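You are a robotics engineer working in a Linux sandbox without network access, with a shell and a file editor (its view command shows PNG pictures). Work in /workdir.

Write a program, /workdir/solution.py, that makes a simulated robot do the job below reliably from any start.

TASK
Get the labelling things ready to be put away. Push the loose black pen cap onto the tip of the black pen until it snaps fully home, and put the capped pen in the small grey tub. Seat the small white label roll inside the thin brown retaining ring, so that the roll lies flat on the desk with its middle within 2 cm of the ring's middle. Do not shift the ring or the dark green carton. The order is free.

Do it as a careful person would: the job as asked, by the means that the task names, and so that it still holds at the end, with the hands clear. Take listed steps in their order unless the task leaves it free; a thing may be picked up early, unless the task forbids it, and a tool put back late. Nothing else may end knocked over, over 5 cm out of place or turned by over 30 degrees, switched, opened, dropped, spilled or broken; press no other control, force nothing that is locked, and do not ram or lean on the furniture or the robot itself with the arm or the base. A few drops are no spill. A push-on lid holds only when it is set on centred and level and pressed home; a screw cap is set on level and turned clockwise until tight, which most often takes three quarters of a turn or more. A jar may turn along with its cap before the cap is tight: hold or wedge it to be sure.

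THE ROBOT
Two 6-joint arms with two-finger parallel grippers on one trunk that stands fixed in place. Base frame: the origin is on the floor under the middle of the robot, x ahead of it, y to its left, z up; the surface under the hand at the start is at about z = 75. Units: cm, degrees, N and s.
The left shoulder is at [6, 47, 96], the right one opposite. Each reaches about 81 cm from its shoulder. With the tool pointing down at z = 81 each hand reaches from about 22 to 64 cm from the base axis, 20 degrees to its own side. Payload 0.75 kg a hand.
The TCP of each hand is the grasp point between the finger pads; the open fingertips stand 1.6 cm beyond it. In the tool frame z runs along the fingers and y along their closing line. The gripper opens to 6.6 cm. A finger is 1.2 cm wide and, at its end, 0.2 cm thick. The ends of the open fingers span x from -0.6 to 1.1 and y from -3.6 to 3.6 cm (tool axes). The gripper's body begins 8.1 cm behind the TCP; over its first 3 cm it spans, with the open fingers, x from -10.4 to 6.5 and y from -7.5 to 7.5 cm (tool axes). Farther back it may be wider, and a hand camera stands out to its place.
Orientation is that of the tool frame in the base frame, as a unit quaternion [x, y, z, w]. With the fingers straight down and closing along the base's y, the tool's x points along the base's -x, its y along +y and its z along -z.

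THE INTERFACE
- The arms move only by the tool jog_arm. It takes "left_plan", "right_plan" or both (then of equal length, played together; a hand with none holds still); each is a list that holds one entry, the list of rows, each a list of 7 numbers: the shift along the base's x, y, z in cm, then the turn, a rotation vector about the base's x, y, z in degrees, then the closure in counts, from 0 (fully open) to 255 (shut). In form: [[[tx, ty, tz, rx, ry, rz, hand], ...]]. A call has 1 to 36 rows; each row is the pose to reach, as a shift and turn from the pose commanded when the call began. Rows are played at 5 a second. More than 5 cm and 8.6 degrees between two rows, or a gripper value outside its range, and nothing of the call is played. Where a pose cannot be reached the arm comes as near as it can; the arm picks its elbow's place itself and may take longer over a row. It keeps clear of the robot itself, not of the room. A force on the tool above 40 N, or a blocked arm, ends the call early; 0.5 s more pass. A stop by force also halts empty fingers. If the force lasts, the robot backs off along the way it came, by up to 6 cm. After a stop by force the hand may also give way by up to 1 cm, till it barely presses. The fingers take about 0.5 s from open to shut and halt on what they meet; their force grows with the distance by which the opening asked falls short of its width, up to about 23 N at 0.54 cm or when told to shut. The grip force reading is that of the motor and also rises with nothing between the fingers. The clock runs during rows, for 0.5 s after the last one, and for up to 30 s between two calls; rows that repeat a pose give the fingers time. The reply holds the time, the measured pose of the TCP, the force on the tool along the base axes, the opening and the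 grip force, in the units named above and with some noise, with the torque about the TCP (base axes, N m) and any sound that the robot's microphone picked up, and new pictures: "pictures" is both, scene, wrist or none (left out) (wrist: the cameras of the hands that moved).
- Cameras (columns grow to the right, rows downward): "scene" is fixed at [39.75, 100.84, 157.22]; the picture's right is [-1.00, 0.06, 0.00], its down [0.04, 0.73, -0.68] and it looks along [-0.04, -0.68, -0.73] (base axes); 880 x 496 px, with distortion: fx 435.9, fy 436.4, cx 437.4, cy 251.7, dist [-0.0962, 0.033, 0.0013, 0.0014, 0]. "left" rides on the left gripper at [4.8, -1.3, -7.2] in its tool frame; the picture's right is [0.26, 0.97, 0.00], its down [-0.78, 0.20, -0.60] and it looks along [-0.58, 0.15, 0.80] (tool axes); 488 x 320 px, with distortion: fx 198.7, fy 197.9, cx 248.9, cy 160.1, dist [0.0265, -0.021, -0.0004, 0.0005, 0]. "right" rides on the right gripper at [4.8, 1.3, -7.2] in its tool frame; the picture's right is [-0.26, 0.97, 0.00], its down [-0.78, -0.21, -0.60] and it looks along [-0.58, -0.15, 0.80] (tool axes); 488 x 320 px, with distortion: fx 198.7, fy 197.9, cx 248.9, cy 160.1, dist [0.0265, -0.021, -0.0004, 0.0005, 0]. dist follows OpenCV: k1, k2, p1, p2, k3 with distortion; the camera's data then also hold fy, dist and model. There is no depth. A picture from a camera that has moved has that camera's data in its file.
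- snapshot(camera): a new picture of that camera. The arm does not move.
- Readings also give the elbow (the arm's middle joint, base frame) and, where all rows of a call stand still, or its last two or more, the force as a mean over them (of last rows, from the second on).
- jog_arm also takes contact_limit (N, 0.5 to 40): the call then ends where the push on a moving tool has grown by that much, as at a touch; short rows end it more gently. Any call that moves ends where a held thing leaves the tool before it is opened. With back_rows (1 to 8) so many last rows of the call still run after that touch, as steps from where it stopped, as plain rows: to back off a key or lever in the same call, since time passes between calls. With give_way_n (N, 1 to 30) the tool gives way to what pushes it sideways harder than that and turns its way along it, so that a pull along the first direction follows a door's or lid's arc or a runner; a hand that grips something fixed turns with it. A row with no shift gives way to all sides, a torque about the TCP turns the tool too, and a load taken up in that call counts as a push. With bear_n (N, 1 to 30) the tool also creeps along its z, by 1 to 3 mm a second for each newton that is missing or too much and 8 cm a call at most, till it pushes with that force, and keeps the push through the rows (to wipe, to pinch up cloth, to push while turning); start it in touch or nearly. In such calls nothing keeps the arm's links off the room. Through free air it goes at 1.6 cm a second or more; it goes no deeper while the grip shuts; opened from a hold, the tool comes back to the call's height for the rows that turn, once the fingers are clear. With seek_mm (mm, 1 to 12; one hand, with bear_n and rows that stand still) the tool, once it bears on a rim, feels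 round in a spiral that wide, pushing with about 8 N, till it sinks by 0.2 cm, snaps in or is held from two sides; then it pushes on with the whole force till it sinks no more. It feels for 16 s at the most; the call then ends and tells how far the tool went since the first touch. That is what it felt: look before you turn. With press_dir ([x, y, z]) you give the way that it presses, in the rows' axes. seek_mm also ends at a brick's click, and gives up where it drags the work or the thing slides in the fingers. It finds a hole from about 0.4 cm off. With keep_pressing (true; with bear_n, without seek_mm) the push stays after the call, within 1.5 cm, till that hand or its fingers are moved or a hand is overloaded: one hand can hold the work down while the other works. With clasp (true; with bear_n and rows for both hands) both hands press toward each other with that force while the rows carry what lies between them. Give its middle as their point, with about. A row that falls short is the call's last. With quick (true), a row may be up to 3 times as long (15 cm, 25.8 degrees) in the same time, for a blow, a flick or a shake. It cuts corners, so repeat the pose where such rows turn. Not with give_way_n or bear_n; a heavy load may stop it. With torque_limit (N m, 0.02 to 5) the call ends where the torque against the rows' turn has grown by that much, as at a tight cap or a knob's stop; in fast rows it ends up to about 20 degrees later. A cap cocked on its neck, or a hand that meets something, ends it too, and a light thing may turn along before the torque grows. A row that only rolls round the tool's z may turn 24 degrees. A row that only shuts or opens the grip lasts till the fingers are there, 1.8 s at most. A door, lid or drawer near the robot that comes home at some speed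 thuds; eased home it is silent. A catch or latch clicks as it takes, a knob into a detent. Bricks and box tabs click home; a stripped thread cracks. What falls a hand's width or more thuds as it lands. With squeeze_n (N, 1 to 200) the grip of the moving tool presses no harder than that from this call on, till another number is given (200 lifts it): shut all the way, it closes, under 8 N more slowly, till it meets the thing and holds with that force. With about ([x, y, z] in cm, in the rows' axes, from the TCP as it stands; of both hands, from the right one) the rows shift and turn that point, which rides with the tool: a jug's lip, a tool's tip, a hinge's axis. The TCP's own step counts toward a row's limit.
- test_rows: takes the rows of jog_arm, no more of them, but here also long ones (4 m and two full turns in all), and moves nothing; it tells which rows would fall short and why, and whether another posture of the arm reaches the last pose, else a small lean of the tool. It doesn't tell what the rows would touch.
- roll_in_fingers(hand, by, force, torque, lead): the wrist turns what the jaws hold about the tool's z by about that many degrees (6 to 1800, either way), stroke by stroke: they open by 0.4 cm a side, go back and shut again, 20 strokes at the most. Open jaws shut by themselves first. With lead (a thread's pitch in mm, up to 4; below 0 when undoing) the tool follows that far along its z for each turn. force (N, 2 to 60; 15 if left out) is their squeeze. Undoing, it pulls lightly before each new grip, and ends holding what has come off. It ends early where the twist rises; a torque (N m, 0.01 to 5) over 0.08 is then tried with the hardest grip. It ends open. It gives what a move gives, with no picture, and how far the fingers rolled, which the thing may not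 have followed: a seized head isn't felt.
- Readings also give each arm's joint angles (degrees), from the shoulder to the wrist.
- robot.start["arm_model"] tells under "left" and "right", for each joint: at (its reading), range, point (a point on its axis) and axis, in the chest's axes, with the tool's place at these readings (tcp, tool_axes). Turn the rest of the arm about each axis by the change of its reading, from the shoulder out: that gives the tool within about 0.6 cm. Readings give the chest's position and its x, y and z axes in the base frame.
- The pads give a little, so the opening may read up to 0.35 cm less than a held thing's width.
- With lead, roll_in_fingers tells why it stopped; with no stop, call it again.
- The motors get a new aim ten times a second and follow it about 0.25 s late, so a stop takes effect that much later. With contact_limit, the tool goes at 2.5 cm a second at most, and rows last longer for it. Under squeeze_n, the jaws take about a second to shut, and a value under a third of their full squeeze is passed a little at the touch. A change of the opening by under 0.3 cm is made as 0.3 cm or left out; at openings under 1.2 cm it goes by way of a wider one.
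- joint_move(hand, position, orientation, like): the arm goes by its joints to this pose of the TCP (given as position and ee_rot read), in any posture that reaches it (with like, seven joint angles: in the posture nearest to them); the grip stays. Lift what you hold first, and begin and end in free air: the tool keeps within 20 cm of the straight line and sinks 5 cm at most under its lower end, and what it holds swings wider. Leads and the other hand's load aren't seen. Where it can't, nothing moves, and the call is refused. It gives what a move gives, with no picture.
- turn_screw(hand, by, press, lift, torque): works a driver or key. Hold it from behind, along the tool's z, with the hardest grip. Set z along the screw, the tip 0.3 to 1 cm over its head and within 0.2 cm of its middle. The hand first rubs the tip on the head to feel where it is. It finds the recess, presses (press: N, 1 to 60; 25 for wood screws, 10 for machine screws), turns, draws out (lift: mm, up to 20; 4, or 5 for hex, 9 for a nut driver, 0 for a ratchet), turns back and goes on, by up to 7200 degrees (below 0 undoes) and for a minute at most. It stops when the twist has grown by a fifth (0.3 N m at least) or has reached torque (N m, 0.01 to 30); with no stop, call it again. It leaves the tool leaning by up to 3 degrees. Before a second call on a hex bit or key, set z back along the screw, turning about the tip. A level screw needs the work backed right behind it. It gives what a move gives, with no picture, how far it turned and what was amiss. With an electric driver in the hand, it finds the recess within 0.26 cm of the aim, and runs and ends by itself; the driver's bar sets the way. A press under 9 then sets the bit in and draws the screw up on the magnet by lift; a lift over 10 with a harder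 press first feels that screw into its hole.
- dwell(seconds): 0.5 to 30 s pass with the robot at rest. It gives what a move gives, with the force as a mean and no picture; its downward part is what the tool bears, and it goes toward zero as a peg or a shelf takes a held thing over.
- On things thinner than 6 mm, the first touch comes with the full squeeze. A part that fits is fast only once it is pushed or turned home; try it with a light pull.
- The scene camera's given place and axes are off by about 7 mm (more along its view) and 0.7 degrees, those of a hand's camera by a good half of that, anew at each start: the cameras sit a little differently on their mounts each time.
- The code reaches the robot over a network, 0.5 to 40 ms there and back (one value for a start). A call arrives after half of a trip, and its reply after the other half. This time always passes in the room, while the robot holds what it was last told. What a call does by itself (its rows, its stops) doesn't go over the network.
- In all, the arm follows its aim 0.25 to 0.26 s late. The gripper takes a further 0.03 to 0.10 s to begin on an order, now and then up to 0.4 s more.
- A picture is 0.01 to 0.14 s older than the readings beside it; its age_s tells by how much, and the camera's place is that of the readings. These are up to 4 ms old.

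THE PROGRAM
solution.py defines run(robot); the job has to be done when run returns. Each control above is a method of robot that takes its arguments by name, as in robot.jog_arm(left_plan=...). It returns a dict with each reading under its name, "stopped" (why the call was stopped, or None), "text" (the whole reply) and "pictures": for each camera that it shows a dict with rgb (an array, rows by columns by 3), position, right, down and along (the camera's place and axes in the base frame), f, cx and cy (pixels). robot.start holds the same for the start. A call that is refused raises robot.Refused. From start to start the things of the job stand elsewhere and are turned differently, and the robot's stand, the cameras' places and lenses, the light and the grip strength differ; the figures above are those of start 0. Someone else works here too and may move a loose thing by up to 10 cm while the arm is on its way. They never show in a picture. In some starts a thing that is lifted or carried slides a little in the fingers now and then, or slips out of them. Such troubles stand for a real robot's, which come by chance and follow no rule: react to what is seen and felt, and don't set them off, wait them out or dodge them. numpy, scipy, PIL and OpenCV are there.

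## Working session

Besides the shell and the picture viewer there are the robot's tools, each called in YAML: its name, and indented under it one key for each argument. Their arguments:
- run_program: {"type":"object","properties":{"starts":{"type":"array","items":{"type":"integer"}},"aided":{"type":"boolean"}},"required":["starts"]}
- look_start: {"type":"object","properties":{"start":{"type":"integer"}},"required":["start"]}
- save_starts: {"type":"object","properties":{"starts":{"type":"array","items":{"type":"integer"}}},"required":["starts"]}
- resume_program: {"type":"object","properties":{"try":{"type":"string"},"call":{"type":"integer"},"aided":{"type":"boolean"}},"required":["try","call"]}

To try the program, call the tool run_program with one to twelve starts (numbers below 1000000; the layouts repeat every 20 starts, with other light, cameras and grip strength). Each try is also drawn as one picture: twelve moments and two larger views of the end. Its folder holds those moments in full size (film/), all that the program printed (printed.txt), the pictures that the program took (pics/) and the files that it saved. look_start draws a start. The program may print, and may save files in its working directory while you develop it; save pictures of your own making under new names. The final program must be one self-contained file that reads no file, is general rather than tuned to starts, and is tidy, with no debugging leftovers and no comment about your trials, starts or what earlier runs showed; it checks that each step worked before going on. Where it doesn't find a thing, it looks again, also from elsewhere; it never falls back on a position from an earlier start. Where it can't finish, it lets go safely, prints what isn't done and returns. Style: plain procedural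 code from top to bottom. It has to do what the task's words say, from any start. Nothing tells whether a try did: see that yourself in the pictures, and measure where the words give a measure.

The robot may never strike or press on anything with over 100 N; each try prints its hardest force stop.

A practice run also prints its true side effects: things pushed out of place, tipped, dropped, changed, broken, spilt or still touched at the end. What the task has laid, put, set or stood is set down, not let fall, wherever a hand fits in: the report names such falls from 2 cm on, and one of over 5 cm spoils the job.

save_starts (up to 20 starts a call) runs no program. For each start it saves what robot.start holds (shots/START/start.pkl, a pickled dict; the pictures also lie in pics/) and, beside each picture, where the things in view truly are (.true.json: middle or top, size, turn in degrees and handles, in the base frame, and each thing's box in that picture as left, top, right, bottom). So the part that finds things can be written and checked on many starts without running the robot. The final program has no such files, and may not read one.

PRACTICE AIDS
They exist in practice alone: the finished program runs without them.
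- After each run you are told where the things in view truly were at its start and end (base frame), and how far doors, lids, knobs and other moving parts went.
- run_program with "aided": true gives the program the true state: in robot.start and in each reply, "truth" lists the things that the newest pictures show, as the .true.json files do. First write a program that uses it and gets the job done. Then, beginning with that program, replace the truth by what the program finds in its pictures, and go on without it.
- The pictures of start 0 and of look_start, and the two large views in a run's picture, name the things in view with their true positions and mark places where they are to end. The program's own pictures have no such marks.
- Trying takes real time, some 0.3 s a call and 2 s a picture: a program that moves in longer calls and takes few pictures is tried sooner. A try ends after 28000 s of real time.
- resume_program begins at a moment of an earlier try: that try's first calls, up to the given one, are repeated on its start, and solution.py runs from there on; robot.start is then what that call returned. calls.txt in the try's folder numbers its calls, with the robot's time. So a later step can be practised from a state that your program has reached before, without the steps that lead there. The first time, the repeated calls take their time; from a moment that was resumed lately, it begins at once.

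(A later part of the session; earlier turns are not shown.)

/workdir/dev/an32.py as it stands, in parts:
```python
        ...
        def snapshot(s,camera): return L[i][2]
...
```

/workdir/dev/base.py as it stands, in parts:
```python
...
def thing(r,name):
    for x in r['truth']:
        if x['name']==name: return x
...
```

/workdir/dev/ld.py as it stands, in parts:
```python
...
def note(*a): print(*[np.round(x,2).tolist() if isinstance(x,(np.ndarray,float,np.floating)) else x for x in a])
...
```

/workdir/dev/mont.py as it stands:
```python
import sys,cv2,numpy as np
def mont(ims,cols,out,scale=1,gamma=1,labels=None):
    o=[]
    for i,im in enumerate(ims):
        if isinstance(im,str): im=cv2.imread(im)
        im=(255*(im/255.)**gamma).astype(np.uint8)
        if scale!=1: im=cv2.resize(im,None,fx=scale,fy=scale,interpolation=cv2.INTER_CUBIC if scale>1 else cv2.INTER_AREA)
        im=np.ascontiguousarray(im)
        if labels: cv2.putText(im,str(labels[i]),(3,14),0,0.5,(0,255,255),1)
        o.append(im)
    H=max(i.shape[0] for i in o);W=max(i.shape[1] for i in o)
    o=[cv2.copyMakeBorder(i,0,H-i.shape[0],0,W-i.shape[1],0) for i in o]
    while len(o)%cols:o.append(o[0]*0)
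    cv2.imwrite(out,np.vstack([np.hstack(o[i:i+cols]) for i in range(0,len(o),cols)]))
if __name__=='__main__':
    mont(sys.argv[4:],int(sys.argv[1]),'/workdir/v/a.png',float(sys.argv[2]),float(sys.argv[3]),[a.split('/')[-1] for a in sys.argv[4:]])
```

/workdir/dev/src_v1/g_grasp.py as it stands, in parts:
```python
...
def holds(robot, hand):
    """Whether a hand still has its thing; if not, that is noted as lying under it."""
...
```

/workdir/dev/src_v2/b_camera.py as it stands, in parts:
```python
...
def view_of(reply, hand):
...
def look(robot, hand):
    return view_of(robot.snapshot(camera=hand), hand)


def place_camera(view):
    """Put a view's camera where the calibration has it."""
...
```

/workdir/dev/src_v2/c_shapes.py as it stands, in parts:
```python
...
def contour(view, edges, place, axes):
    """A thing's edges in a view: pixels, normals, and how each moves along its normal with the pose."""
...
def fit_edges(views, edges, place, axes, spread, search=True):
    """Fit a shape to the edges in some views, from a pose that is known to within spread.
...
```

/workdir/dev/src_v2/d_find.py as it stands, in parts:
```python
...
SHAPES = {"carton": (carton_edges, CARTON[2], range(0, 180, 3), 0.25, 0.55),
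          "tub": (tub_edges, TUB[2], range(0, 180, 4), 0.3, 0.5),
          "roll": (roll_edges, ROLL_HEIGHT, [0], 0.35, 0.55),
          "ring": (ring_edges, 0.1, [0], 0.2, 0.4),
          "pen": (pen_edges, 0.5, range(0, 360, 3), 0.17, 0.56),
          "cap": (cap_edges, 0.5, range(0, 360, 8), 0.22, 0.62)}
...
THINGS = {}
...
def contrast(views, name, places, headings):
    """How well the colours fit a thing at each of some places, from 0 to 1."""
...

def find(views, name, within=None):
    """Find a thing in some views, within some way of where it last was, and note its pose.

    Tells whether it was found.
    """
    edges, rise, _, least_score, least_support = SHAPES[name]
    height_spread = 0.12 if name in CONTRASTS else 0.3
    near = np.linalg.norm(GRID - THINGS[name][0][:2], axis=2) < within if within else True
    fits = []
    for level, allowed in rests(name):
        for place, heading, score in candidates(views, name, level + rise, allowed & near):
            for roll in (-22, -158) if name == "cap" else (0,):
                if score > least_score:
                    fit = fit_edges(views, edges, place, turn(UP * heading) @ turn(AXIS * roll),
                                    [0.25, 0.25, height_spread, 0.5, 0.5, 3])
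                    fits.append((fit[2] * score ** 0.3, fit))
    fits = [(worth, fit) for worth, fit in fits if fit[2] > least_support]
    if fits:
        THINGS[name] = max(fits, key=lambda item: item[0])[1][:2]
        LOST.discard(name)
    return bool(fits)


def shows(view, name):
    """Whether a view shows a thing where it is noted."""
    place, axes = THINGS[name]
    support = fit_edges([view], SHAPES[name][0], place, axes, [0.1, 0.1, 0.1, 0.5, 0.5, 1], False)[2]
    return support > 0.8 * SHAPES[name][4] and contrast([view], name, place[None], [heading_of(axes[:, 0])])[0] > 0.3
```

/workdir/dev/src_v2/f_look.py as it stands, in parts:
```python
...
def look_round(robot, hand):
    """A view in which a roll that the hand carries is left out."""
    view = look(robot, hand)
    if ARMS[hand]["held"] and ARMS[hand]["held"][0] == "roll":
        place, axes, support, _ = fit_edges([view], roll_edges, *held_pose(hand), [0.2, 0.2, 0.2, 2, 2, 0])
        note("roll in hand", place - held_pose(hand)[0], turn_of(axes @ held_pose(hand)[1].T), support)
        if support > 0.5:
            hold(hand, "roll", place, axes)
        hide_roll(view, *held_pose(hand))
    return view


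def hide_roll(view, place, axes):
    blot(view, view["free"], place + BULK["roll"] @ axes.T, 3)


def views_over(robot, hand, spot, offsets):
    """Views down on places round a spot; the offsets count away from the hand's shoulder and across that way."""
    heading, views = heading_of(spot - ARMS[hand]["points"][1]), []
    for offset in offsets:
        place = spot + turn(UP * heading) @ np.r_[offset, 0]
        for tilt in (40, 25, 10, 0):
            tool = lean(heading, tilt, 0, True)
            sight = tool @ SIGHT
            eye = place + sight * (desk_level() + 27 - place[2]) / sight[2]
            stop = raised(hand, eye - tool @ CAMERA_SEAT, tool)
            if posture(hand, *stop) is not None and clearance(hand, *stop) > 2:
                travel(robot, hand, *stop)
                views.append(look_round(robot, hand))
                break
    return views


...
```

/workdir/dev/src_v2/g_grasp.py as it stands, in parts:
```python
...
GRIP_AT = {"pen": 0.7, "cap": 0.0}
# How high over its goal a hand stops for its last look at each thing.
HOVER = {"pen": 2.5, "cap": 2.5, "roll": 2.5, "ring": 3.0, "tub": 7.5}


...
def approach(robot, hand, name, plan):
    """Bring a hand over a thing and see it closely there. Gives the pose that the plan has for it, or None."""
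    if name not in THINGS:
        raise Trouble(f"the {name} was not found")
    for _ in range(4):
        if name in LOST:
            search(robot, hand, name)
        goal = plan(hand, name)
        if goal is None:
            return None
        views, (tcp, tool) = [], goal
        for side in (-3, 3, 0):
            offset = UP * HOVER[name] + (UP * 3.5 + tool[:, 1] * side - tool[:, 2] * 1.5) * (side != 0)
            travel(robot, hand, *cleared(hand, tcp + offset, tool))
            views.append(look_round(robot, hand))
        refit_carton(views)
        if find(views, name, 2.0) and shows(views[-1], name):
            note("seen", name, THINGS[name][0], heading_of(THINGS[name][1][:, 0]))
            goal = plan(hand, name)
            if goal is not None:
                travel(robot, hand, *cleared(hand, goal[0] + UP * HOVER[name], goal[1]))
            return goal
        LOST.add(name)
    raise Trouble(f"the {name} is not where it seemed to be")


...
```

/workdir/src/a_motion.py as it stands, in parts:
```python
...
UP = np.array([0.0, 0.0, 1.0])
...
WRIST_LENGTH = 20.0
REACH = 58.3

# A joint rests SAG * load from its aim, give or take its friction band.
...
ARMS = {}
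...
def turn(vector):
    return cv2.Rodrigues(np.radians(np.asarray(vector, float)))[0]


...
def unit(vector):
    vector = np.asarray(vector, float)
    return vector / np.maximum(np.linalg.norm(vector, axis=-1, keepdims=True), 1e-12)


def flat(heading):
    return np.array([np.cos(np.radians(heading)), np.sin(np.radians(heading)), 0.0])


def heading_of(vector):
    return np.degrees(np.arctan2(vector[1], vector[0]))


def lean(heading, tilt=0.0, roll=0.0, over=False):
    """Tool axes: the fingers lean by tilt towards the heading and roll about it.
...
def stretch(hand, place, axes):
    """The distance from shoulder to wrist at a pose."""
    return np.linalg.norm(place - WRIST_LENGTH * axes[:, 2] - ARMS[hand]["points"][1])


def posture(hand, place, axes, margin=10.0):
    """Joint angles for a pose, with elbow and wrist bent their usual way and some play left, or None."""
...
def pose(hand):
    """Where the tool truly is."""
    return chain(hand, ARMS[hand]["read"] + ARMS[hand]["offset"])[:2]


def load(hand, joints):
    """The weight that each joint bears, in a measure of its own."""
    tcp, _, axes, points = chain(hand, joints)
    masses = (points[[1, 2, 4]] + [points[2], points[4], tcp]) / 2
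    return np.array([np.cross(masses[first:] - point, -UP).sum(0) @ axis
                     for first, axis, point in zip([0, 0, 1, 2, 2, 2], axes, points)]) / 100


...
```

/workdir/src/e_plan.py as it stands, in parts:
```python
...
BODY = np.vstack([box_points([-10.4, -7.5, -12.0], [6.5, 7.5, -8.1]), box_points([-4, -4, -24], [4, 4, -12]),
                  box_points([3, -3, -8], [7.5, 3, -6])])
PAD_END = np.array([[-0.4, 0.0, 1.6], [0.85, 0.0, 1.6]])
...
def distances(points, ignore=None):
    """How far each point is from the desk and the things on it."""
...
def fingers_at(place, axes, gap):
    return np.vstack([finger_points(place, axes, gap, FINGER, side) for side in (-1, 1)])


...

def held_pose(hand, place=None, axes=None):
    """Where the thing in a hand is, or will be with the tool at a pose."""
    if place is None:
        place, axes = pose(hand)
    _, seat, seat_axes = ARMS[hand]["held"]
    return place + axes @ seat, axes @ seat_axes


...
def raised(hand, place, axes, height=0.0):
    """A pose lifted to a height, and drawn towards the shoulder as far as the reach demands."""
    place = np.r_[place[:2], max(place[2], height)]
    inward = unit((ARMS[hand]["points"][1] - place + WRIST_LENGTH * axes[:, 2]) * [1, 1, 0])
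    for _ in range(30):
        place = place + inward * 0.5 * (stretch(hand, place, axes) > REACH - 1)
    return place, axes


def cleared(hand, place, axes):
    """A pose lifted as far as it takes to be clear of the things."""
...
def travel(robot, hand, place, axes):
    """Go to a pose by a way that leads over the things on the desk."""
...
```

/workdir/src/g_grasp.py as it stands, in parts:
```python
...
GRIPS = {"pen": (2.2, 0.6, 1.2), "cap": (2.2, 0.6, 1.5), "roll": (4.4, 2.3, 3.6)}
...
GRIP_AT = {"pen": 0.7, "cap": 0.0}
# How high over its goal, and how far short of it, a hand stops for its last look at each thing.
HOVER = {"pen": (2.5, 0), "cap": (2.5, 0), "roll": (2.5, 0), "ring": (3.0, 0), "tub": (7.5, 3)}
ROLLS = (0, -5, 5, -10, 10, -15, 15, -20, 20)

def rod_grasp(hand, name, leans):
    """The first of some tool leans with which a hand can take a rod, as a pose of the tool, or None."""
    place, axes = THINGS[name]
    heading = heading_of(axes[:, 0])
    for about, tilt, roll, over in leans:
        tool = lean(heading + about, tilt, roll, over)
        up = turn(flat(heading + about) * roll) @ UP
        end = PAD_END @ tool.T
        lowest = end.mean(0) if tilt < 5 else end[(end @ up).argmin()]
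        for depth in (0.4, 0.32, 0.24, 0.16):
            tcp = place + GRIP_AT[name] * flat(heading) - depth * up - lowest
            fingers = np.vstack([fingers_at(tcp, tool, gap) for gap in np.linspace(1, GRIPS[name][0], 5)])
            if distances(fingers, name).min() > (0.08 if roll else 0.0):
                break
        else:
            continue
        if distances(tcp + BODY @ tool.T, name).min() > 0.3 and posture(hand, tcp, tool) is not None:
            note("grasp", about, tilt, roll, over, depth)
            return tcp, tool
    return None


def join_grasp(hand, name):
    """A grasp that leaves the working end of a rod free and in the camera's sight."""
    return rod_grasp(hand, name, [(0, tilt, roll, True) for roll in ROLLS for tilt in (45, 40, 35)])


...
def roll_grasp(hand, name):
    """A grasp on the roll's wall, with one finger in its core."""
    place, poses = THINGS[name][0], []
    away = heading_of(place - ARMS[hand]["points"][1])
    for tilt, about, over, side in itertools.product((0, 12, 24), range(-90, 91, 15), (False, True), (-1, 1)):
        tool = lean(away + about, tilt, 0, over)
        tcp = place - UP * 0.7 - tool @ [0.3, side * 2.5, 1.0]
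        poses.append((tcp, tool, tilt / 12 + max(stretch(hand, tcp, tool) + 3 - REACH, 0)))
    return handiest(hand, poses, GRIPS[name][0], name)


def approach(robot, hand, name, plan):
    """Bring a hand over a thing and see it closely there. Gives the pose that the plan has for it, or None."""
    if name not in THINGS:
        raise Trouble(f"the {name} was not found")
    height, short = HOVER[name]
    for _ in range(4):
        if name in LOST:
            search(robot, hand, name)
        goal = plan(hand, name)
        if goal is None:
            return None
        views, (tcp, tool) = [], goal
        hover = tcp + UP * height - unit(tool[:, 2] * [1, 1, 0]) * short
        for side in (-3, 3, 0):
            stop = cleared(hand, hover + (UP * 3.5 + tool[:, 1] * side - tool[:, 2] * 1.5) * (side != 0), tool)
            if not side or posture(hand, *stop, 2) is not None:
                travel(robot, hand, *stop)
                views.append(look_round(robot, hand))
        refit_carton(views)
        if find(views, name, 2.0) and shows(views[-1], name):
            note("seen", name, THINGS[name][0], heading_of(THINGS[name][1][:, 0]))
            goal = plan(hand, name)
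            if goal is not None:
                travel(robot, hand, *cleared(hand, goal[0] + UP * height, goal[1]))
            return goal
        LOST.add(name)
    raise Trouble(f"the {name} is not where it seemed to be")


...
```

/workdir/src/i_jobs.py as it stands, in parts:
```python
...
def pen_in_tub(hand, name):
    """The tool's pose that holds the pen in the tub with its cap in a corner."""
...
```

View /workdir/v/a.png

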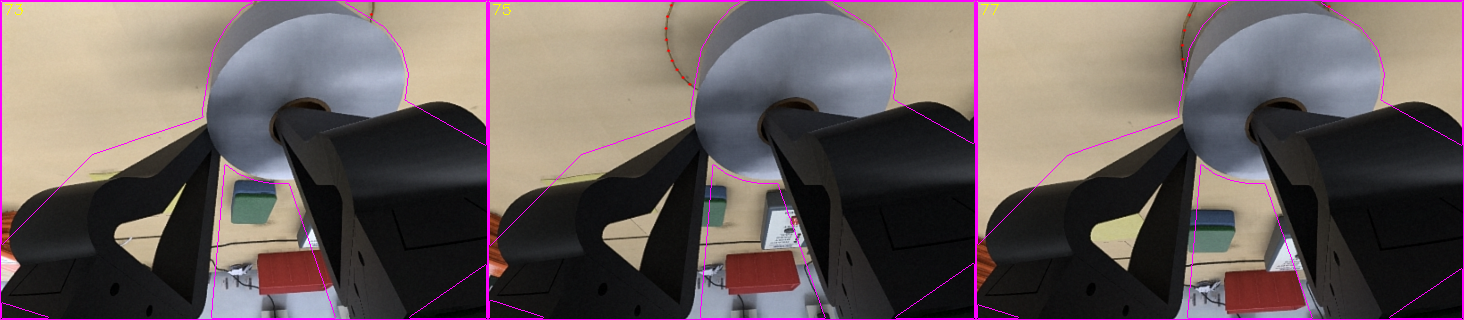

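```bash
cd /workdir/dev && cat > an33.py <<'EOF'
from ld import *
import ld
for run,i in ('../runs/021_start10',30),('../runs/018_start10',36):
    L=pickle.load(open(run+'/log.pkl','rb')); a,t=L[i][3]['state']; ARMS.update(a); THINGS.clear(); THINGS.update(t)
    P=ARMS['left']['points']; print(np.linalg.norm(P[2]-P[1]),np.linalg.norm(P[4]-P[2]),THINGS['pen'][0],THINGS['carton'][0])
    place,axes=THINGS['pen']; heading=heading_of(axes[:,0]); hand='left'; name='pen'; ld.REACH=61
    for roll in (0,-5,-10,-15,-20):
        tool=lean(heading,45,roll,True); up=turn(flat(heading)*roll)@UP; end=PAD_END@tool.T; lowest=end[(end@up).argmin()]; m=[]
        for depth in (0.4,0.32,0.24,0.16):
            tcp = place + GRIP_AT[name] * flat(heading) - depth * up - lowest
            m.append(distances(np.vstack([fingers_at(tcp, tool, gap) for gap in np.linspace(1, 2.2, 5)]),name).min())
        print(roll,np.array(m),round(stretch(hand,tcp,tool),1),posture(hand,tcp,tool),round(distances(tcp + BODY @ tool.T, name).min(),2))
EOF
python3 an33.py
```

```text
30.58525625199174 30.005142892510943 [57.8  -0.28 85.54] [53.87 -4.75 85.15]
0 [-0.01  0.07  0.15  0.23] 60.7 None 0.83
-5 [-0.05  0.03  0.11  0.19] 59.6 None 0.8
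-10 [-0.09 -0.01  0.07  0.14] 58.6 [  50.03   59.46   40.98  -38.63   48.56 -107.32] 0.75
-15 [-0.13 -0.05  0.03  0.08] 57.5 [  49.19   56.31   47.77  -39.17   41.8  -102.35] 0.69
-20 [-0.16 -0.08 -0.01  0.02] 56.5 [ 48.35  53.87  53.37 -40.19  35.37 -97.32] 0.64
30.58525625199174 30.005142892510943 [57.86 -0.81 85.34] [53.87 -5.03 84.94]
0 [-0.01  0.07  0.15  0.23] 61.1 None 0.84
-5 [-0.06  0.    0.08  0.16] 60.0 None 0.79
-10 [-0.12 -0.06  0.02  0.09] 59.0 None 0.74
-15 [-0.16 -0.13 -0.05  0.03] 57.9 [  49.45   57.76   45.3   -38.51   42.64 -103.22] 0.68
-20 [-0.21 -0.17 -0.11 -0.03] 56.9 [ 48.62  55.16  51.23 -39.49  36.07 -98.16] 0.62
```

```bash
cd /workdir && python3 - <<'EOF'
def sub(f,a,b):
    s=open(f).read(); assert s.count(a)==1,(f,a,s.count(a)); open(f,'w').write(s.replace(a,b))
sub('src/a_motion.py',"REACH = 58.3\n","# From shoulder to wrist: the most, and what an arm does with ease.\nREACH, EASY_REACH = 59.5, 57.3\n")
sub('src/e_plan.py',"> REACH - 1)","> EASY_REACH)")
sub('src/b_camera.py','''    return view_of(robot.snapshot(camera=hand), hand)
''','''    ARMS[hand]["view"] = view_of(robot.snapshot(camera=hand), hand)
    return ARMS[hand]["view"]
''')
sub('src/d_find.py','''    """Whether a view shows a thing where it is noted."""
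    place, axes = THINGS[name]
    support = fit_edges([view], SHAPES[name][0], place, axes, [0.1, 0.1, 0.1, 0.5, 0.5, 1], False)[2]
    return support > 0.8 * SHAPES[name][4] and contrast([view], name, place[None], [heading_of(axes[:, 0])])[0] > 0.3
''','''    """Whether a view shows a thing where it is noted, unless that place is hidden from it."""
    place, axes = THINGS[name]
    _, _, support, count = fit_edges([view], SHAPES[name][0], place, axes, [0.1, 0.1, 0.1, 0.5, 0.5, 1], False)
    colours = contrast([view], name, place[None], [heading_of(axes[:, 0])])[0]
    return count < 20 or (support > 0.8 * SHAPES[name][4] and colours > 0.3)
''')
sub('src/f_look.py','''def views_over(''','''def outlook(hand, name, stops):
    """Of some poses, each with a cost, the one from which a hand's camera sees most of a thing, or None."""
    arm, edges, (place, axes) = ARMS[hand], SHAPES[name][0], THINGS[name]
    best, most = None, -np.inf
    for tcp, tool, cost in stops:
        stop = cleared(hand, tcp, tool)
        joints = posture(hand, *stop, 4)
        if joints is not None:
            view = place_camera(dict(arm["view"], read=joints - arm["offset"], gap=arm["gap"]))
            if holds(hand, "roll"):
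                hide_roll(view, *held_pose(hand, *stop))
            share = len(contour(view, edges, place, axes)[0]) / len(edges((view["eye"] - place) @ axes)[0])
            if share - cost > most:
                best, most = stop, share - cost
    return best


def views_over(''')
sub('src/f_look.py','''    if ARMS[hand]["held"] and ARMS[hand]["held"][0] == "roll":''','''    if holds(hand, "roll"):''')
sub('src/e_plan.py','''def held_pose(''','''def holds(hand, name):
    return bool(ARMS[hand]["held"]) and ARMS[hand]["held"][0] == name


def held_pose(''')
f='src/g_grasp.py'
sub(f,"max(stretch(hand, tcp, tool) + 3 - REACH, 0)","max(stretch(hand, tcp, tool) + 2 - EASY_REACH, 0)")
sub(f,'''# How high over its goal, and how far short of it, a hand stops for its last look at each thing.
HOVER = {"pen": (2.5, 0), "cap": (2.5, 0), "roll": (2.5, 0), "ring": (3.0, 0), "tub": (7.5, 3)}
''','''# How high over its goal a hand stops for its last look at each thing.
HOVER = {"pen": 2.5, "cap": 2.5, "roll": 2.5, "ring": 3.0, "tub": 7.5}
''')
sub(f,'''    height, short = HOVER[name]
''','')
sub(f,"goal[0] + UP * height, goal[1]","goal[0] + UP * HOVER[name], goal[1]")
sub(f,'''        hover = tcp + UP * height - unit(tool[:, 2] * [1, 1, 0]) * short
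        for side in (-3, 3, 0):
            stop = cleared(hand, hover + (UP * 3.5 + tool[:, 1] * side - tool[:, 2] * 1.5) * (side != 0), tool)
            if not side or posture(hand, *stop, 2) is not None:
                travel(robot, hand, *stop)
                views.append(look_round(robot, hand))
''','''        hover, across = tcp + UP * HOVER[name], tool[:, 1]
        stops = [outlook(hand, name, [(hover + UP * 3.5 - tool[:, 2] * 1.5 + across * side * aside
                                       + np.cross(UP, across) * back, tool, 0.03 * np.hypot(aside, back))
                                      for aside in (3, 6, 9) for back in (0, -4, 4)]) for side in (-1, 1)]
        for stop in filter(None, stops + [cleared(hand, hover, tool)]):
            travel(robot, hand, *stop)
            views.append(look_round(robot, hand))
''')
s=open(f).read()
a=s.index('    for about, tilt, roll, over in leans:'); b=s.index('def join_grasp')
s=s[:a]+'''    for margin, (about, tilt, roll, over) in itertools.product((0.05, -0.1), leans):
        tool = lean(heading + about, tilt, roll, over)
        up = turn(flat(heading + about) * roll) @ UP
        end = PAD_END @ tool.T
        level = place + GRIP_AT[name] * flat(heading) - (end.mean(0) if tilt < 5 else end[(end @ up).argmin()])
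        if posture(hand, level, tool, 5) is None or distances(level + BODY @ tool.T, name).min() < 0.7:
            continue
        stroke = np.vstack([fingers_at(level, tool, gap) for gap in np.linspace(1, GRIPS[name][0], 5)])
        for depth in (0.4, 0.32, 0.24, 0.16):
            if distances(stroke - depth * up, name).min() > (margin if roll else min(margin, 0)):
                note("grasp", about, tilt, roll, over, depth)
                return level - depth * up, tool
    return None


'''+s[b:]
open(f,'w').write(s)
EOF
sed -i "s/^    if not side.*//" src/g_grasp.py
cd dev && cat > an34.py <<'EOF'
from ld import *
import ld,time
for run,i,name,plan,h in ('../runs/021_start10',30,'pen',join_grasp,'left'),('../runs/018_start10',34,'pen',join_grasp,'left'),('../runs/018_start10',48,'cap',join_grasp,'right'),('../runs/018_start10',101,'tub',pen_in_tub,'left'),('../runs/021_start10',73,'ring',roll_in_ring,'right'),('../runs/021_start11',168,'ring',roll_in_ring,'right'),('../runs/018_start11',132,'roll',roll_grasp,'right'):
    L=pickle.load(open(run+'/log.pkl','rb'))
    while L[i][0]!='snapshot' or L[i][1]['camera']!=h: i-=1
    a,t=L[i][3]['state']; ARMS.update(a); THINGS.clear(); THINGS.update(t)
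    if h=='left' and name=='pen' and i<26: THINGS.update(L[30][3]['state'][1]); ARMS.update(L[30][3]['state'][0]); ARMS[h]['gap']=6.6
    ARMS[h]['view']=view_of(L[i][2],h); t0=time.time()
    tcp,tool=plan(h,name); t1=time.time()
    hover, across = tcp + UP * HOVER[name], tool[:, 1]
    for side in (-1,1):
        st=outlook(h, name, [(hover + UP * 3.5 - tool[:, 2] * 1.5 + across * side * aside
                                       + np.cross(UP, across) * back, tool, 0.03 * np.hypot(aside, back))
                                      for aside in (3, 6, 9) for back in (0, -4, 4)])
        view = place_camera(dict(ARMS[h]["view"], read=posture(h,*st,2) - ARMS[h]["offset"]))
        if holds(h,'roll'): hide_roll(view,*held_pose(h,*st))
        print(name,(st[0]-hover)@np.c_[across,np.cross(UP,across),UP],len(contour(view,SHAPES[name][0],*THINGS[name])[0]),len(SHAPES[name][0]((view['eye']-THINGS[name][0])@THINGS[name][1])[0]),round(t1-t0,2),round(time.time()-t1,2))
EOF
python3 an34.py
```

```text
grasp 0 45 -10 True 0.24
pen [-2.39 -1.04  4.02] 168 168 0.01 0.04
pen [ 0.46 -3.42  5.07] 167 167 0.01 0.08
grasp 0 45 -10 True 0.16
pen [-2.39 -1.04  4.02] 168 168 0.01 0.04
pen [ 0.47 -3.43  5.07] 167 167 0.01 0.08
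grasp 0 45 0 True 0.4
cap [-3.   -1.06  4.56] 63 63 0.0 0.04
cap [ 3.   -1.06  4.56] 63 63 0.0 0.09
tub [-3.74  1.32  4.91] 42 84 0.01 0.04
tub [0.97 3.48 4.88] 33 84 0.01 0.08
ring [-6.03  4.32  5.02] 14 72 0.05 0.04
ring [8.97 0.32 4.89] 55 72 0.05 0.08
ring [-3.02  0.49  4.93] 0 72 0.04 0.04
ring [8.98 4.49 4.87] 40 72 0.04 0.08
roll [-3.    4.31  4.97] 59 83 0.07 0.04
roll [3.   4.31 4.97] 82 82 0.07 0.09
```

```bash
cd /workdir && python3 - <<'EOF'
f='src/f_look.py'
s=open(f).read(); a=s.index('def outlook('); b=s.index('def views_over(')
s=s[:a]+'''def outlooks(hand, name, tcp, tool):
    """Two poses above a given one, a little apart, from which the hand's camera sees most of a thing."""
    arm, edges, (place, axes) = ARMS[hand], SHAPES[name][0], THINGS[name]
    ranked, across = [], unit(tool[:, 1] * [1, 1, 0])
    for aside, back in itertools.product((-9, -6, -3, 3, 6, 9), (-7, -3.5, 0, 3.5, 7)):
        stop = cleared(hand, tcp + UP * 3.5 - tool[:, 2] * 1.5 + across * aside + np.cross(UP, across) * back, tool)
        joints = posture(hand, *stop, 4)
        if joints is not None:
            view = place_camera(dict(arm["view"], read=joints - arm["offset"], gap=arm["gap"]))
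            if holds(hand, "roll"):
                hide_roll(view, *held_pose(hand, *stop))
            share = len(contour(view, edges, place, axes)[0]) / len(edges((view["eye"] - place) @ axes)[0])
            ranked.append((0.02 * np.hypot(aside, back) - share, stop))
    stops = [stop for _, stop in sorted(ranked, key=lambda item: item[0])]
    return stops[:1] + [stop for stop in stops if np.linalg.norm(stop[0] - stops[0][0]) > 4.5][:1]


'''+s[b:]
open(f,'w').write(s)
f='src/g_grasp.py'
s=open(f).read(); a=s.index('        views, (tcp, tool) = [], goal'); b=s.index('            travel(robot, hand, *stop)')
s=s[:a]+'''        views, hover = [], cleared(hand, goal[0] + UP * HOVER[name], goal[1])
        for stop in outlooks(hand, name, *hover)[::-1] + [hover]:
'''+s[b:]
open(f,'w').write(s)
f='dev/an34.py'
s=open(f).read(); a=s.index('    for side in'); b=s.index('        view = place_camera')
s=s[:a]+"    for st in outlooks(h,name,*cleared(h,hover,tool)):\n"+s[b:]
open(f,'w').write(s)
EOF
cd dev; python3 an34.py
```

```text
grasp 0 45 -10 True 0.24
pen [-3.87 -2.3   4.54] 167 167 0.01 0.13
pen [ 0.47 -3.48  4.54] 167 167 0.01 0.14
grasp 0 45 -10 True 0.16
pen [-3.86 -2.3   4.54] 167 167 0.01 0.13
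pen [ 0.48 -3.49  4.54] 167 167 0.01 0.14
grasp 0 45 0 True 0.4
cap [-3.   -1.06  4.56] 63 63 0.0 0.13
cap [ 3.   -1.06  4.56] 63 63 0.0 0.13
tub [-3.81  1.29  4.9 ] 43 84 0.01 0.1
tub [-10.12  -0.73   4.9 ] 49 84 0.01 0.1
ring [8.97 0.32 4.96] 55 72 0.04 0.1
ring [5.97 3.82 4.96] 28 72 0.04 0.1
ring [8.98 3.99 4.92] 43 72 0.03 0.09
ring [ 8.98 -3.01  4.92] 37 72 0.03 0.1
roll [3.   3.81 4.97] 81 81 0.07 0.15
roll [6.   7.31 6.97] 85 85 0.07 0.15
```

```bash
cd /workdir/dev && cat > an35.py <<'EOF'
from ld import *
for run,i in ('../runs/018_start10',101),('../runs/018_start0',102):
    L=pickle.load(open(run+'/log.pkl','rb')); h='left'; name='tub'
    a,t=L[i][3]['state']; ARMS.update(a); THINGS.clear(); THINGS.update(t); ARMS[h]['view']=view_of(L[i][2],h); arm=ARMS[h]
    tcp,tool=pen_in_tub(h,name); tcp=tcp+UP*7.5; print(tcp,tool[:,2],tool[:,1],posture(h,tcp,tool))
    across=unit(tool[:,1]*[1,1,0])
    for back in (-7,-3.5,0,3.5,7,10):
        row=[]
        for aside in (-9,-6,-3,0,3,6,9):
            stop = cleared(h, tcp + UP * 3.5 - tool[:, 2] * 1.5 + across * aside + np.cross(UP, across) * back, tool)
            j=posture(h,*stop,4)
            if j is None: row.append(-1); continue
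            view = place_camera(dict(arm["view"], read=j - arm["offset"], gap=arm["gap"]))
            row.append(len(contour(view,tub_edges,*THINGS[name])[0]))
        print(back,row)
EOF
python3 an35.py
```

```text
[47.7  17.55 87.32] [-0.17  0.32 -0.93] [ 0.89  0.46 -0.01] [ 38.45  54.04  41.44  -8.49 104.11 -24.8 ]
-7 [49, 44, 41, 43, 38, 33, 33]
-3.5 [48, 44, 43, 39, 33, 34, 36]
0 [46, 40, 42, 37, 33, 35, 37]
3.5 [28, 32, 34, 33, 35, 39, 27]
7 [11, 18, 13, 13, 20, 31, 27]
10 [9, 18, 12, 12, 19, 11, 25]
[42.03 22.72 87.07] [-0.35  0.   -0.94] [ 0.03  1.   -0.01] [29.54 34.17 78.78  9.76 85.12 25.55]
-7 [56, 56, 52, 48, 46, 44, 41]
-3.5 [52, 60, 56, 51, 47, 45, 47]
0 [45, 47, 49, 50, 50, 51, 52]
3.5 [34, 35, 34, 34, 33, 44, 46]
7 [18, 21, 15, 14, 16, 16, 32]
10 [12, 19, 12, 13, 15, 6, 0]
```

```bash
cd /workdir && python3 - <<'EOF'
def sub(f,a,b):
    s=open(f).read(); assert s.count(a)==1,(f,a,s.count(a)); open(f,'w').write(s.replace(a,b))
f='src/f_look.py'
sub(f,'''    for aside, back in itertools.product((-9, -6, -3, 3, 6, 9), (-7, -3.5, 0, 3.5, 7)):
        stop = cleared(hand, tcp + UP * 3.5 - tool[:, 2] * 1.5 + across * aside + np.cross(UP, across) * back, tool)
''','''    for offset in itertools.product((-9, -6, -3, 3, 6, 9), (-7, -3.5, 0, 3.5, 7), (0, 5)):
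        shift = np.array(offset) @ [across, np.cross(UP, across), UP]
        stop = cleared(hand, tcp + UP * 3.5 - tool[:, 2] * 1.5 + shift, tool)
''')
sub(f,"0.02 * np.hypot(aside, back) - share","0.02 * np.linalg.norm(offset) - share")
f='src/d_find.py'
sub(f,'''def find(views, name, within=None):
    """Find a thing in some views, within some way of where it last was, and note its pose.

    Tells whether it was found.
''','''def find(views, name, within=None, share=1.0):
    """Find a thing in some views, within some way of where it last was, and note its pose.

    The views need show only a share of it. Tells whether it was found.
''')
sub(f,"if score > least_score:","if score > least_score * share:")
sub('src/g_grasp.py',"find(views, name, 2.0)","find(views, name, 2.0, 0.6)")
EOF
cd dev; python3 an34.py; cd ..; python3 dev/build.py
```

```text
grasp 0 45 -10 True 0.24
pen [-3.87 -2.3   4.54] 167 167 0.01 0.33
pen [ 0.47 -3.48  4.54] 167 167 0.01 0.34
grasp 0 45 -10 True 0.16
pen [-3.86 -2.3   4.54] 167 167 0.01 0.35
pen [ 0.48 -3.49  4.54] 167 167 0.01 0.35
grasp 0 45 0 True 0.4
cap [-3.   -1.06  4.56] 63 63 0.01 0.34
cap [ 3.   -1.06  4.56] 63 63 0.01 0.34
tub [-3.81  1.29  4.9 ] 43 84 0.01 0.26
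tub [-10.12  -0.73   4.9 ] 49 84 0.01 0.26
ring [8.97 0.32 4.96] 55 72 0.05 0.26
ring [8.92 3.82 9.96] 45 72 0.05 0.26
ring [8.98 3.99 4.92] 43 72 0.04 0.24
ring [8.96 3.99 9.92] 44 72 0.04 0.24
roll [3.   3.81 4.97] 81 81 0.07 0.27
roll [3.   3.81 9.97] 82 82 0.07 0.27
```

run_program:
  starts: [10,11,6,7,9,12]
  aided: true

```text
start 10: the program did not end by itself; ended at 139 s after 88 calls; force stops 0; side effects: pen is still touched; pen/cap is still touched; picture: runs/022_start10/film.png
truly, at the start (base frame, cm): gel pen middle [57.0, -0.8, 85.8], turned -90.0 degrees; desk waste tub middle [46.5, 18.0, 78.0], turned -118.0 degrees; small label roll middle [58.0, -28.2, 76.8], turned 114.0 degrees; bare desk strip top [47.7, 8.0, 75.0], turned -90.0 degrees; pen cap middle [52.7, -8.5, 85.7], turned 0.0 degrees; brown rubber band middle [42.1, -39.5, 75.1], turned -89.0 degrees; sealed cragfil carton middle [53.0, -5.0, 80.1], turned -90.0 degrees; tester switch middle [69.4, -29.6, 78.9], turned to -12.0 degrees (shut -12.0, open 12.0); sponge middle [67.0, -45.0, 76.6]; test key middle [74.8, -29.6, 78.8], slid to -0.0 (shut 0.0, open 0.2); bare phone screen middle [71.2, 8.5, 75.4], turned -93.0 degrees
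truly, at the end (base frame, cm): gel pen middle [43.0, 7.5, 94.5], turned -180.0 degrees; desk waste tub middle [46.5, 18.0, 78.0], turned -118.0 degrees; small label roll middle [58.0, -28.2, 76.8], turned 114.0 degrees; bare desk strip top [47.7, 8.0, 75.0], turned -90.0 degrees; pen cap middle [42.8, 0.9, 94.4], turned 1.0 degrees; sealed cragfil carton middle [53.0, -5.2, 80.1], turned -91.0 degrees; bare phone screen middle [71.2, 8.5, 75.4], turned -93.0 degrees; silicone work mat middle [72.5, 8.0, 75.1], turned -89.0 degrees; protective film middle [71.9, 17.5, 75.6], its own corners [[63.4, 20.4, 75.6], [63.9, 13.5, 75.6], [79.6, 14.6, 75.6], [79.1, 21.5, 75.6]], 100% lying open; filmed phone screen middle [71.5, 17.5, 75.4], turned -86.0 degrees; lot h pouch middle [72.1, -1.8, 75.6]; contact bar middle [79.2, -11.8, 85.2], turned to 110.0 degrees (shut 0.0, open 110.0); lot k pouch middle [72.1, 32.4, 77.2]; lot k pouch middle [71.9, 32.4, 76.3]; lot k pouch middle [71.7, 32.4, 75.4]; tester switch middle [69.4, -29.6, 78.9], turned to -12.0 degrees (shut -12.0, open 12.0)
truly, parts that move: tester switch turns from -12 (shut) to 12 (open) degrees: -12 at the start, -12 to -12 on the way, -12 at the end; test key slides from 0 (shut) to 2 (open) mm: -0 at the start, -0 to -0 on the way, -0 at the end; near dust flap of the y-series carton turns from 0 (shut) to 150 (open) degrees: 142 at the start, 142 to 142 on the way, 142 at the end; y-series carton tuck flap turns from 4 (shut) to 90 (open) degrees: 18 at the start, 18 to 18 on the way, 18 at the end; y-series carton lid turns from 0 (shut) to 175 (open) degrees: 100 at the start, 100 to 100 on the way, 100 at the end; contact bar turns from 0 (shut) to 110 (open) degrees: 110 at the start, 110 to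 110 on the way, 110 at the end

start 11: the program did not end by itself; ended at 160 s after 102 calls; force stops 0; side effects: pen is still touched; picture: runs/022_start11/film.png
truly, at the start (base frame, cm): gel pen middle [57.0, 4.2, 85.8], turned -90.0 degrees; desk waste tub middle [46.2, 17.3, 78.0], turned -40.0 degrees; small label roll middle [56.0, -11.4, 76.8], turned -13.0 degrees; bare desk strip top [47.7, 13.0, 75.0], turned -90.0 degrees; pen cap middle [52.7, -3.5, 85.7], turned 0.0 degrees; sealed cragfil carton middle [53.0, 0.0, 80.1], turned -90.0 degrees; brown rubber band middle [50.5, -31.9, 75.1], turned -89.0 degrees
truly, at the end (base frame, cm): gel pen middle [47.4, 17.7, 86.0], turned 112.0 degrees; desk waste tub middle [46.2, 17.3, 78.0], turned -40.0 degrees; small label roll middle [56.0, -11.4, 76.8], turned -13.0 degrees; bare desk strip top [47.7, 13.0, 75.0], turned -90.0 degrees; pen cap middle [41.4, 16.2, 83.4], turned -81.0 degrees; sealed cragfil carton middle [53.0, 0.1, 80.1], turned -90.0 degrees; brown rubber band middle [50.5, -31.9, 75.1], turned -89.0 degrees; bare phone screen middle [71.2, 13.5, 75.4], turned -93.0 degrees; filmed phone screen middle [71.5, 22.5, 75.4], turned -86.0 degrees; protective film middle [71.9, 22.5, 75.6], its own corners [[63.4, 25.4, 75.6], [63.9, 18.5, 75.6], [79.6, 19.6, 75.6], [79.1, 26.5, 75.6]], 100% lying open; silicone work mat middle [72.5, 13.0, 75.1], turned -89.0 degrees; lot h pouch middle [72.1, 3.2, 75.6]; lot k pouch middle [72.1, 37.4, 77.2]; lot k pouch middle [71.9, 37.4, 76.3]; lot k pouch middle [71.7, 37.4, 75.4]; tester switch middle [69.4, -24.6, 78.9], turned to -12.0 degrees (shut -12.0, open 12.0)
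truly, parts that move: near dust flap of the y-series carton turns from 0 (shut) to 150 (open) degrees: 142 at the start, 142 to 142 on the way, 142 at the end; y-series carton tuck flap turns from 4 (shut) to 90 (open) degrees: 18 at the start, 18 to 18 on the way, 18 at the end; tester switch turns from -12 (shut) to 12 (open) degrees: -12 at the start, -12 to -12 on the way, -12 at the end; y-series carton lid turns from 0 (shut) to 175 (open) degrees: 100 at the start, 100 to 100 on the way, 100 at the end; test key slides from 0 (shut) to 2 (open) mm: -0 at the start, -0 to -0 on the way, -0 at the end; contact bar turns from 0 (shut) to 110 (open) degrees: 110 at the start, 110 to 110 on the way, 110 at the end

start 6: the program did not end by itself; ended at 217 s after 126 calls; force stops 0; side effects: pen is still touched; picture: runs/022_start6/film.png
truly, at the start (base frame, cm): gel pen middle [52.0, 4.2, 85.8], turned -90.0 degrees; desk waste tub middle [48.3, 18.4, 78.0], turned -94.0 degrees; small label roll middle [51.5, -17.8, 76.8], turned 113.0 degrees; bare desk strip top [42.7, 13.0, 75.0], turned -90.0 degrees; pen cap middle [47.7, -3.5, 85.7], turned 0.0 degrees; brown rubber band middle [37.3, -27.2, 75.1], turned -89.0 degrees; sealed cragfil carton middle [48.0, 0.0, 80.1], turned -90.0 degrees; tester switch middle [64.4, -24.6, 78.9], turned to -12.0 degrees (shut -12.0, open 12.0); test key middle [69.8, -24.6, 78.8], slid to -0.0 (shut 0.0, open 0.2); sponge middle [62.0, -40.0, 76.6]; bare phone screen middle [66.2, 13.5, 75.4], turned -93.0 degrees; protective film middle [66.9, 22.4, 75.6], its own corners [[58.4, 25.4, 75.6], [58.9, 18.5, 75.6], [74.6, 19.6, 75.6], [74.1, 26.5, 75.6]], 100% lying open; screen tester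 middle [71.0, -19.0, 77.4], turned -90.0 degrees; silicone work mat middle [67.5, 13.0, 75.1], turned -89.0 degrees; filmed phone screen middle [66.5, 22.5, 75.4], turned -86.0 degrees; contact bar middle [74.2, -6.9, 85.2], turned to 110.0 degrees (shut 0.0, open 110.0)
truly, at the end (base frame, cm): gel pen middle [49.2, 18.9, 86.4], turned 134.0 degrees; desk waste tub middle [48.3, 18.4, 78.0], turned -94.0 degrees; small label roll middle [51.5, -17.8, 76.8], turned 113.0 degrees; bare desk strip top [42.7, 13.0, 75.0], turned -90.0 degrees; pen cap middle [44.3, 15.6, 83.4], turned -62.0 degrees; sealed cragfil carton middle [47.9, 0.0, 80.1], turned -90.0 degrees; protective film middle [66.9, 22.4, 75.6], its own corners [[58.4, 25.4, 75.6], [58.9, 18.5, 75.6], [74.6, 19.6, 75.6], [74.1, 26.5, 75.6]], 100% lying open; filmed phone screen middle [66.5, 22.5, 75.4], turned -86.0 degrees; bare phone screen middle [66.2, 13.5, 75.4], turned -93.0 degrees; silicone work mat middle [67.5, 13.0, 75.1], turned -89.0 degrees; brown rubber band middle [37.3, -27.2, 75.1], turned -89.0 degrees; lot h pouch middle [67.1, 3.2, 75.6]; lot k pouch middle [67.1, 37.3, 77.2]; lot k pouch middle [67.0, 37.4, 76.3]; lot k pouch middle [66.7, 37.3, 75.4]; tester switch middle [64.4, -24.6, 78.9], turned to -12.0 degrees (shut -12.0, open 12.0)
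truly, parts that move: tester switch turns from -12 (shut) to 12 (open) degrees: -12 at the start, -12 to -12 on the way, -12 at the end; test key slides from 0 (shut) to 2 (open) mm: -0 at the start, -0 to -0 on the way, -0 at the end; contact bar turns from 0 (shut) to 110 (open) degrees: 110 at the start, 110 to 110 on the way, 110 at the end; near dust flap of the y-series carton turns from 0 (shut) to 150 (open) degrees: 142 at the start, 142 to 142 on the way, 142 at the end; y-series carton tuck flap turns from 4 (shut) to 90 (open) degrees: 18 at the start, 18 to 18 on the way, 18 at the end; y-series carton lid turns from 0 (shut) to 175 (open) degrees: 100 at the start, 100 to 100 on the way, 100 at the end

start 7: the program did not end by itself; ended at 573 s after 281 calls; force stops 0; side effects: none; picture: runs/022_start7/film.png
truly, at the start (base frame, cm): gel pen middle [52.0, 4.2, 85.8], turned -90.0 degrees; desk waste tub middle [38.8, 30.8, 78.0], turned -85.0 degrees; small label roll middle [43.0, -36.1, 76.8], turned 21.0 degrees; bare desk strip top [42.7, 13.0, 75.0], turned -90.0 degrees; near dust flap of the y-series carton middle [56.7, 52.5, 86.7], turned to 142.0 degrees (shut 0.0, open 150.0); ink pad middle [62.0, 67.0, 75.6], turned -90.0 degrees; pen cap middle [47.7, -3.5, 85.7], turned 0.0 degrees; rubber stamp middle [71.0, 67.0, 78.9], turned -90.0 degrees; brown rubber band middle [45.8, -16.9, 75.1], turned -89.0 degrees; sealed cragfil carton middle [48.0, 0.0, 80.1], turned -90.0 degrees; y-series carton tuck flap middle [67.8, 46.1, 95.7], turned to 18.0 degrees (shut 4.0, open 90.0); tuck-top y-series carton middle [68.0, 52.0, 80.1], turned -92.0 degrees; y-series carton lid middle [67.8, 46.0, 90.4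], turned to 100.0 degrees (shut 0.0, open 175.0)
truly, at the end (base frame, cm): gel pen middle [40.0, 29.9, 79.1], turned 76.0 degrees; desk waste tub middle [38.8, 30.8, 78.0], turned -85.0 degrees; small label roll middle [45.7, -16.9, 76.8], turned 23.0 degrees; bare desk strip top [42.7, 13.0, 75.0], turned -90.0 degrees; pen cap middle [34.7, 33.1, 76.5], turned -119.0 degrees; brown rubber band middle [45.8, -16.9, 75.1], turned -89.0 degrees; near dust flap of the y-series carton middle [56.7, 52.5, 86.7], turned to 142.0 degrees (shut 0.0, open 150.0); tester switch middle [64.4, -24.6, 78.9], turned to -12.0 degrees (shut -12.0, open 12.0); y-series carton tuck flap middle [67.8, 46.1, 95.7], turned to 18.0 degrees (shut 4.0, open 90.0); sponge middle [62.0, -40.0, 76.6]; y-series carton lid middle [67.8, 46.0, 90.4], turned to 100.0 degrees (shut 0.0, open 175.0); test key middle [69.8, -24.6, 78.8], slid to -0.0 (shut 0.0, open 0.2); lot k pouch middle [67.1, 37.3, 77.2]; lot k pouch middle [67.0, 37.4, 76.3]; protective film middle [66.9, 22.4, 75.6], its own corners [[58.4, 25.4, 75.6], [58.9, 18.5, 75.6], [74.6, 19.6, 75.6], [74.1, 26.5, 75.6]], 100% lying open; filmed phone screen middle [66.5, 22.5, 75.4], turned -86.0 degrees
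truly, parts that move: near dust flap of the y-series carton turns from 0 (shut) to 150 (open) degrees: 142 at the start, 142 to 142 on the way, 142 at the end; y-series carton tuck flap turns from 4 (shut) to 90 (open) degrees: 18 at the start, 18 to 18 on the way, 18 at the end; y-series carton lid turns from 0 (shut) to 175 (open) degrees: 100 at the start, 100 to 100 on the way, 100 at the end; tester switch turns from -12 (shut) to 12 (open) degrees: -12 at the start, -12 to -12 on the way, -12 at the end; test key slides from 0 (shut) to 2 (open) mm: -0 at the start, -0 to -0 on the way, -0 at the end; contact bar turns from 0 (shut) to 110 (open) degrees: 110 at the start, 110 to 110 on the way, 110 at the end
cap_pen: the cap does not snap on
done: cap the pen
done: put the pen in the tub
done: seat the roll in the ring

start 9: the program did not end by itself; ended at 533 s after 253 calls; force stops 0; side effects: none; picture: runs/022_start9/film.png
truly, at the start (base frame, cm): gel pen middle [52.0, 4.2, 85.8], turned -90.0 degrees; desk waste tub middle [35.9, 14.5, 78.0], turned 97.0 degrees; small label roll middle [49.7, -20.4, 76.8], turned 175.0 degrees; bare desk strip top [42.7, 13.0, 75.0], turned -90.0 degrees; pen cap middle [47.7, -3.5, 85.7], turned 0.0 degrees; sealed cragfil carton middle [48.0, 0.0, 80.1], turned -90.0 degrees; brown rubber band middle [37.8, -33.0, 75.1], turned -89.0 degrees; bare phone screen middle [66.2, 13.5, 75.4], turned -93.0 degrees; lot h pouch middle [67.1, 3.2, 75.6]; silicone work mat middle [67.5, 13.0, 75.1], turned -89.0 degrees; protective film middle [66.9, 22.4, 75.6], its own corners [[58.4, 25.4, 75.6], [58.9, 18.5, 75.6], [74.6, 19.6, 75.6], [74.1, 26.5, 75.6]], 100% lying open; filmed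 phone screen middle [66.5, 22.5, 75.4], turned -86.0 degrees
truly, at the end (base frame, cm): gel pen middle [35.3, 13.9, 77.9], turned -43.0 degrees; desk waste tub middle [36.1, 14.6, 78.0], turned 97.0 degrees; small label roll middle [49.7, -20.5, 76.8], turned 172.0 degrees; bare desk strip top [42.7, 13.0, 75.0], turned -90.0 degrees; brown rubber band middle [37.8, -33.0, 75.1], turned -89.0 degrees; pen cap middle [39.9, 18.4, 76.2], turned 102.0 degrees; near dust flap of the y-series carton middle [56.7, 52.5, 86.7], turned to 142.0 degrees (shut 0.0, open 150.0); y-series carton tuck flap middle [67.8, 46.1, 95.7], turned to 18.0 degrees (shut 4.0, open 90.0); y-series carton lid middle [67.8, 46.0, 90.4], turned to 100.0 degrees (shut 0.0, open 175.0); sealed cragfil carton middle [48.0, 0.1, 80.1], turned -90.0 degrees; lot k pouch middle [67.1, 37.3, 77.2]; lot k pouch middle [67.0, 37.4, 76.3]; protective film middle [66.9, 22.4, 75.6], its own corners [[58.4, 25.4, 75.6], [58.9, 18.5, 75.6], [74.6, 19.6, 75.6], [74.1, 26.5, 75.6]], 100% lying open; filmed phone screen middle [66.5, 22.5, 75.4], turned -86.0 degrees; lot k pouch middle [66.7, 37.3, 75.4]; bare phone screen middle [66.2, 13.5, 75.4], turned -93.0 degrees
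truly, parts that move: near dust flap of the y-series carton turns from 0 (shut) to 150 (open) degrees: 142 at the start, 142 to 142 on the way, 142 at the end; y-series carton tuck flap turns from 4 (shut) to 90 (open) degrees: 18 at the start, 18 to 18 on the way, 18 at the end; tester switch turns from -12 (shut) to 12 (open) degrees: -12 at the start, -12 to -12 on the way, -12 at the end; y-series carton lid turns from 0 (shut) to 175 (open) degrees: 100 at the start, 100 to 100 on the way, 100 at the end; test key slides from 0 (shut) to 2 (open) mm: -0 at the start, -0 to -0 on the way, -0 at the end; contact bar turns from 0 (shut) to 110 (open) degrees: 110 at the start, 110 to 110 on the way, 110 at the end
cap_pen: the cap does not snap on
seat_roll: the roll slipped out of the fingers

start 12: the program did not end by itself; ended at 251 s after 147 calls; force stops 0; side effects: none; picture: runs/022_start12/film.png
truly, at the start (base frame, cm): gel pen middle [57.0, -0.8, 85.8], turned -90.0 degrees; desk waste tub middle [46.6, 8.9, 78.0], turned 60.0 degrees; small label roll middle [57.9, -31.4, 76.8], turned -64.0 degrees; bare desk strip top [47.7, 8.0, 75.0], turned -90.0 degrees; brown rubber band middle [40.7, -26.7, 75.1], turned -89.0 degrees; pen cap middle [52.7, -8.5, 85.7], turned 0.0 degrees; near dust flap of the y-series carton middle [61.7, 47.5, 86.7], turned to 142.0 degrees (shut 0.0, open 150.0); sealed cragfil carton middle [53.0, -5.0, 80.1], turned -90.0 degrees; ink pad middle [67.0, 62.0, 75.6], turned -90.0 degrees; tester switch middle [69.4, -29.6, 78.9], turned to -12.0 degrees (shut -12.0, open 12.0); sponge middle [67.0, -45.0, 76.6]; y-series carton tuck flap middle [72.8, 41.1, 95.7], turned to 18.0 degrees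 (shut 4.0, open 90.0); test key middle [74.8, -29.6, 78.8], slid to -0.0 (shut 0.0, open 0.2); rubber stamp middle [76.0, 62.0, 78.9], turned -90.0 degrees; y-series carton lid middle [72.8, 41.0, 90.4], turned to 100.0 degrees (shut 0.0, open 175.0)
truly, at the end (base frame, cm): gel pen middle [45.5, 8.8, 78.1], turned -76.0 degrees; desk waste tub middle [46.6, 8.9, 78.0], turned 60.0 degrees; small label roll middle [40.7, -26.7, 76.8], turned -61.0 degrees; bare desk strip top [47.7, 8.0, 75.0], turned -90.0 degrees; brown rubber band middle [40.7, -26.7, 75.1], turned -89.0 degrees; near dust flap of the y-series carton middle [61.7, 47.5, 86.7], turned to 142.0 degrees (shut 0.0, open 150.0); pen cap middle [51.9, 9.5, 76.4], turned 95.0 degrees; y-series carton tuck flap middle [72.8, 41.1, 95.7], turned to 18.0 degrees (shut 4.0, open 90.0); sealed cragfil carton middle [52.9, -5.3, 80.1], turned -92.0 degrees; y-series carton lid middle [72.8, 41.0, 90.4], turned to 100.0 degrees (shut 0.0, open 175.0); tester switch middle [69.4, -29.6, 78.9], turned to -12.0 degrees (shut -12.0, open 12.0); sponge middle [67.0, -45.0, 76.6]; lot k pouch middle [72.1, 32.3, 77.2]; lot k pouch middle [72.0, 32.4, 76.3]; test key middle [74.8, -29.6, 78.8], slid to -0.0 (shut 0.0, open 0.2); lot k pouch middle [71.7, 32.3, 75.4]
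truly, parts that move: near dust flap of the y-series carton turns from 0 (shut) to 150 (open) degrees: 142 at the start, 142 to 142 on the way, 142 at the end; tester switch turns from -12 (shut) to 12 (open) degrees: -12 at the start, -12 to -12 on the way, -12 at the end; y-series carton tuck flap turns from 4 (shut) to 90 (open) degrees: 18 at the start, 18 to 18 on the way, 18 at the end; test key slides from 0 (shut) to 2 (open) mm: -0 at the start, -0 to -0 on the way, -0 at the end; y-series carton lid turns from 0 (shut) to 175 (open) degrees: 100 at the start, 100 to 100 on the way, 100 at the end; contact bar turns from 0 (shut) to 110 (open) degrees: 110 at the start, 110 to 110 on the way, 110 at the end
done: cap the pen
done: put the pen in the tub
done: seat the roll in the ring
```

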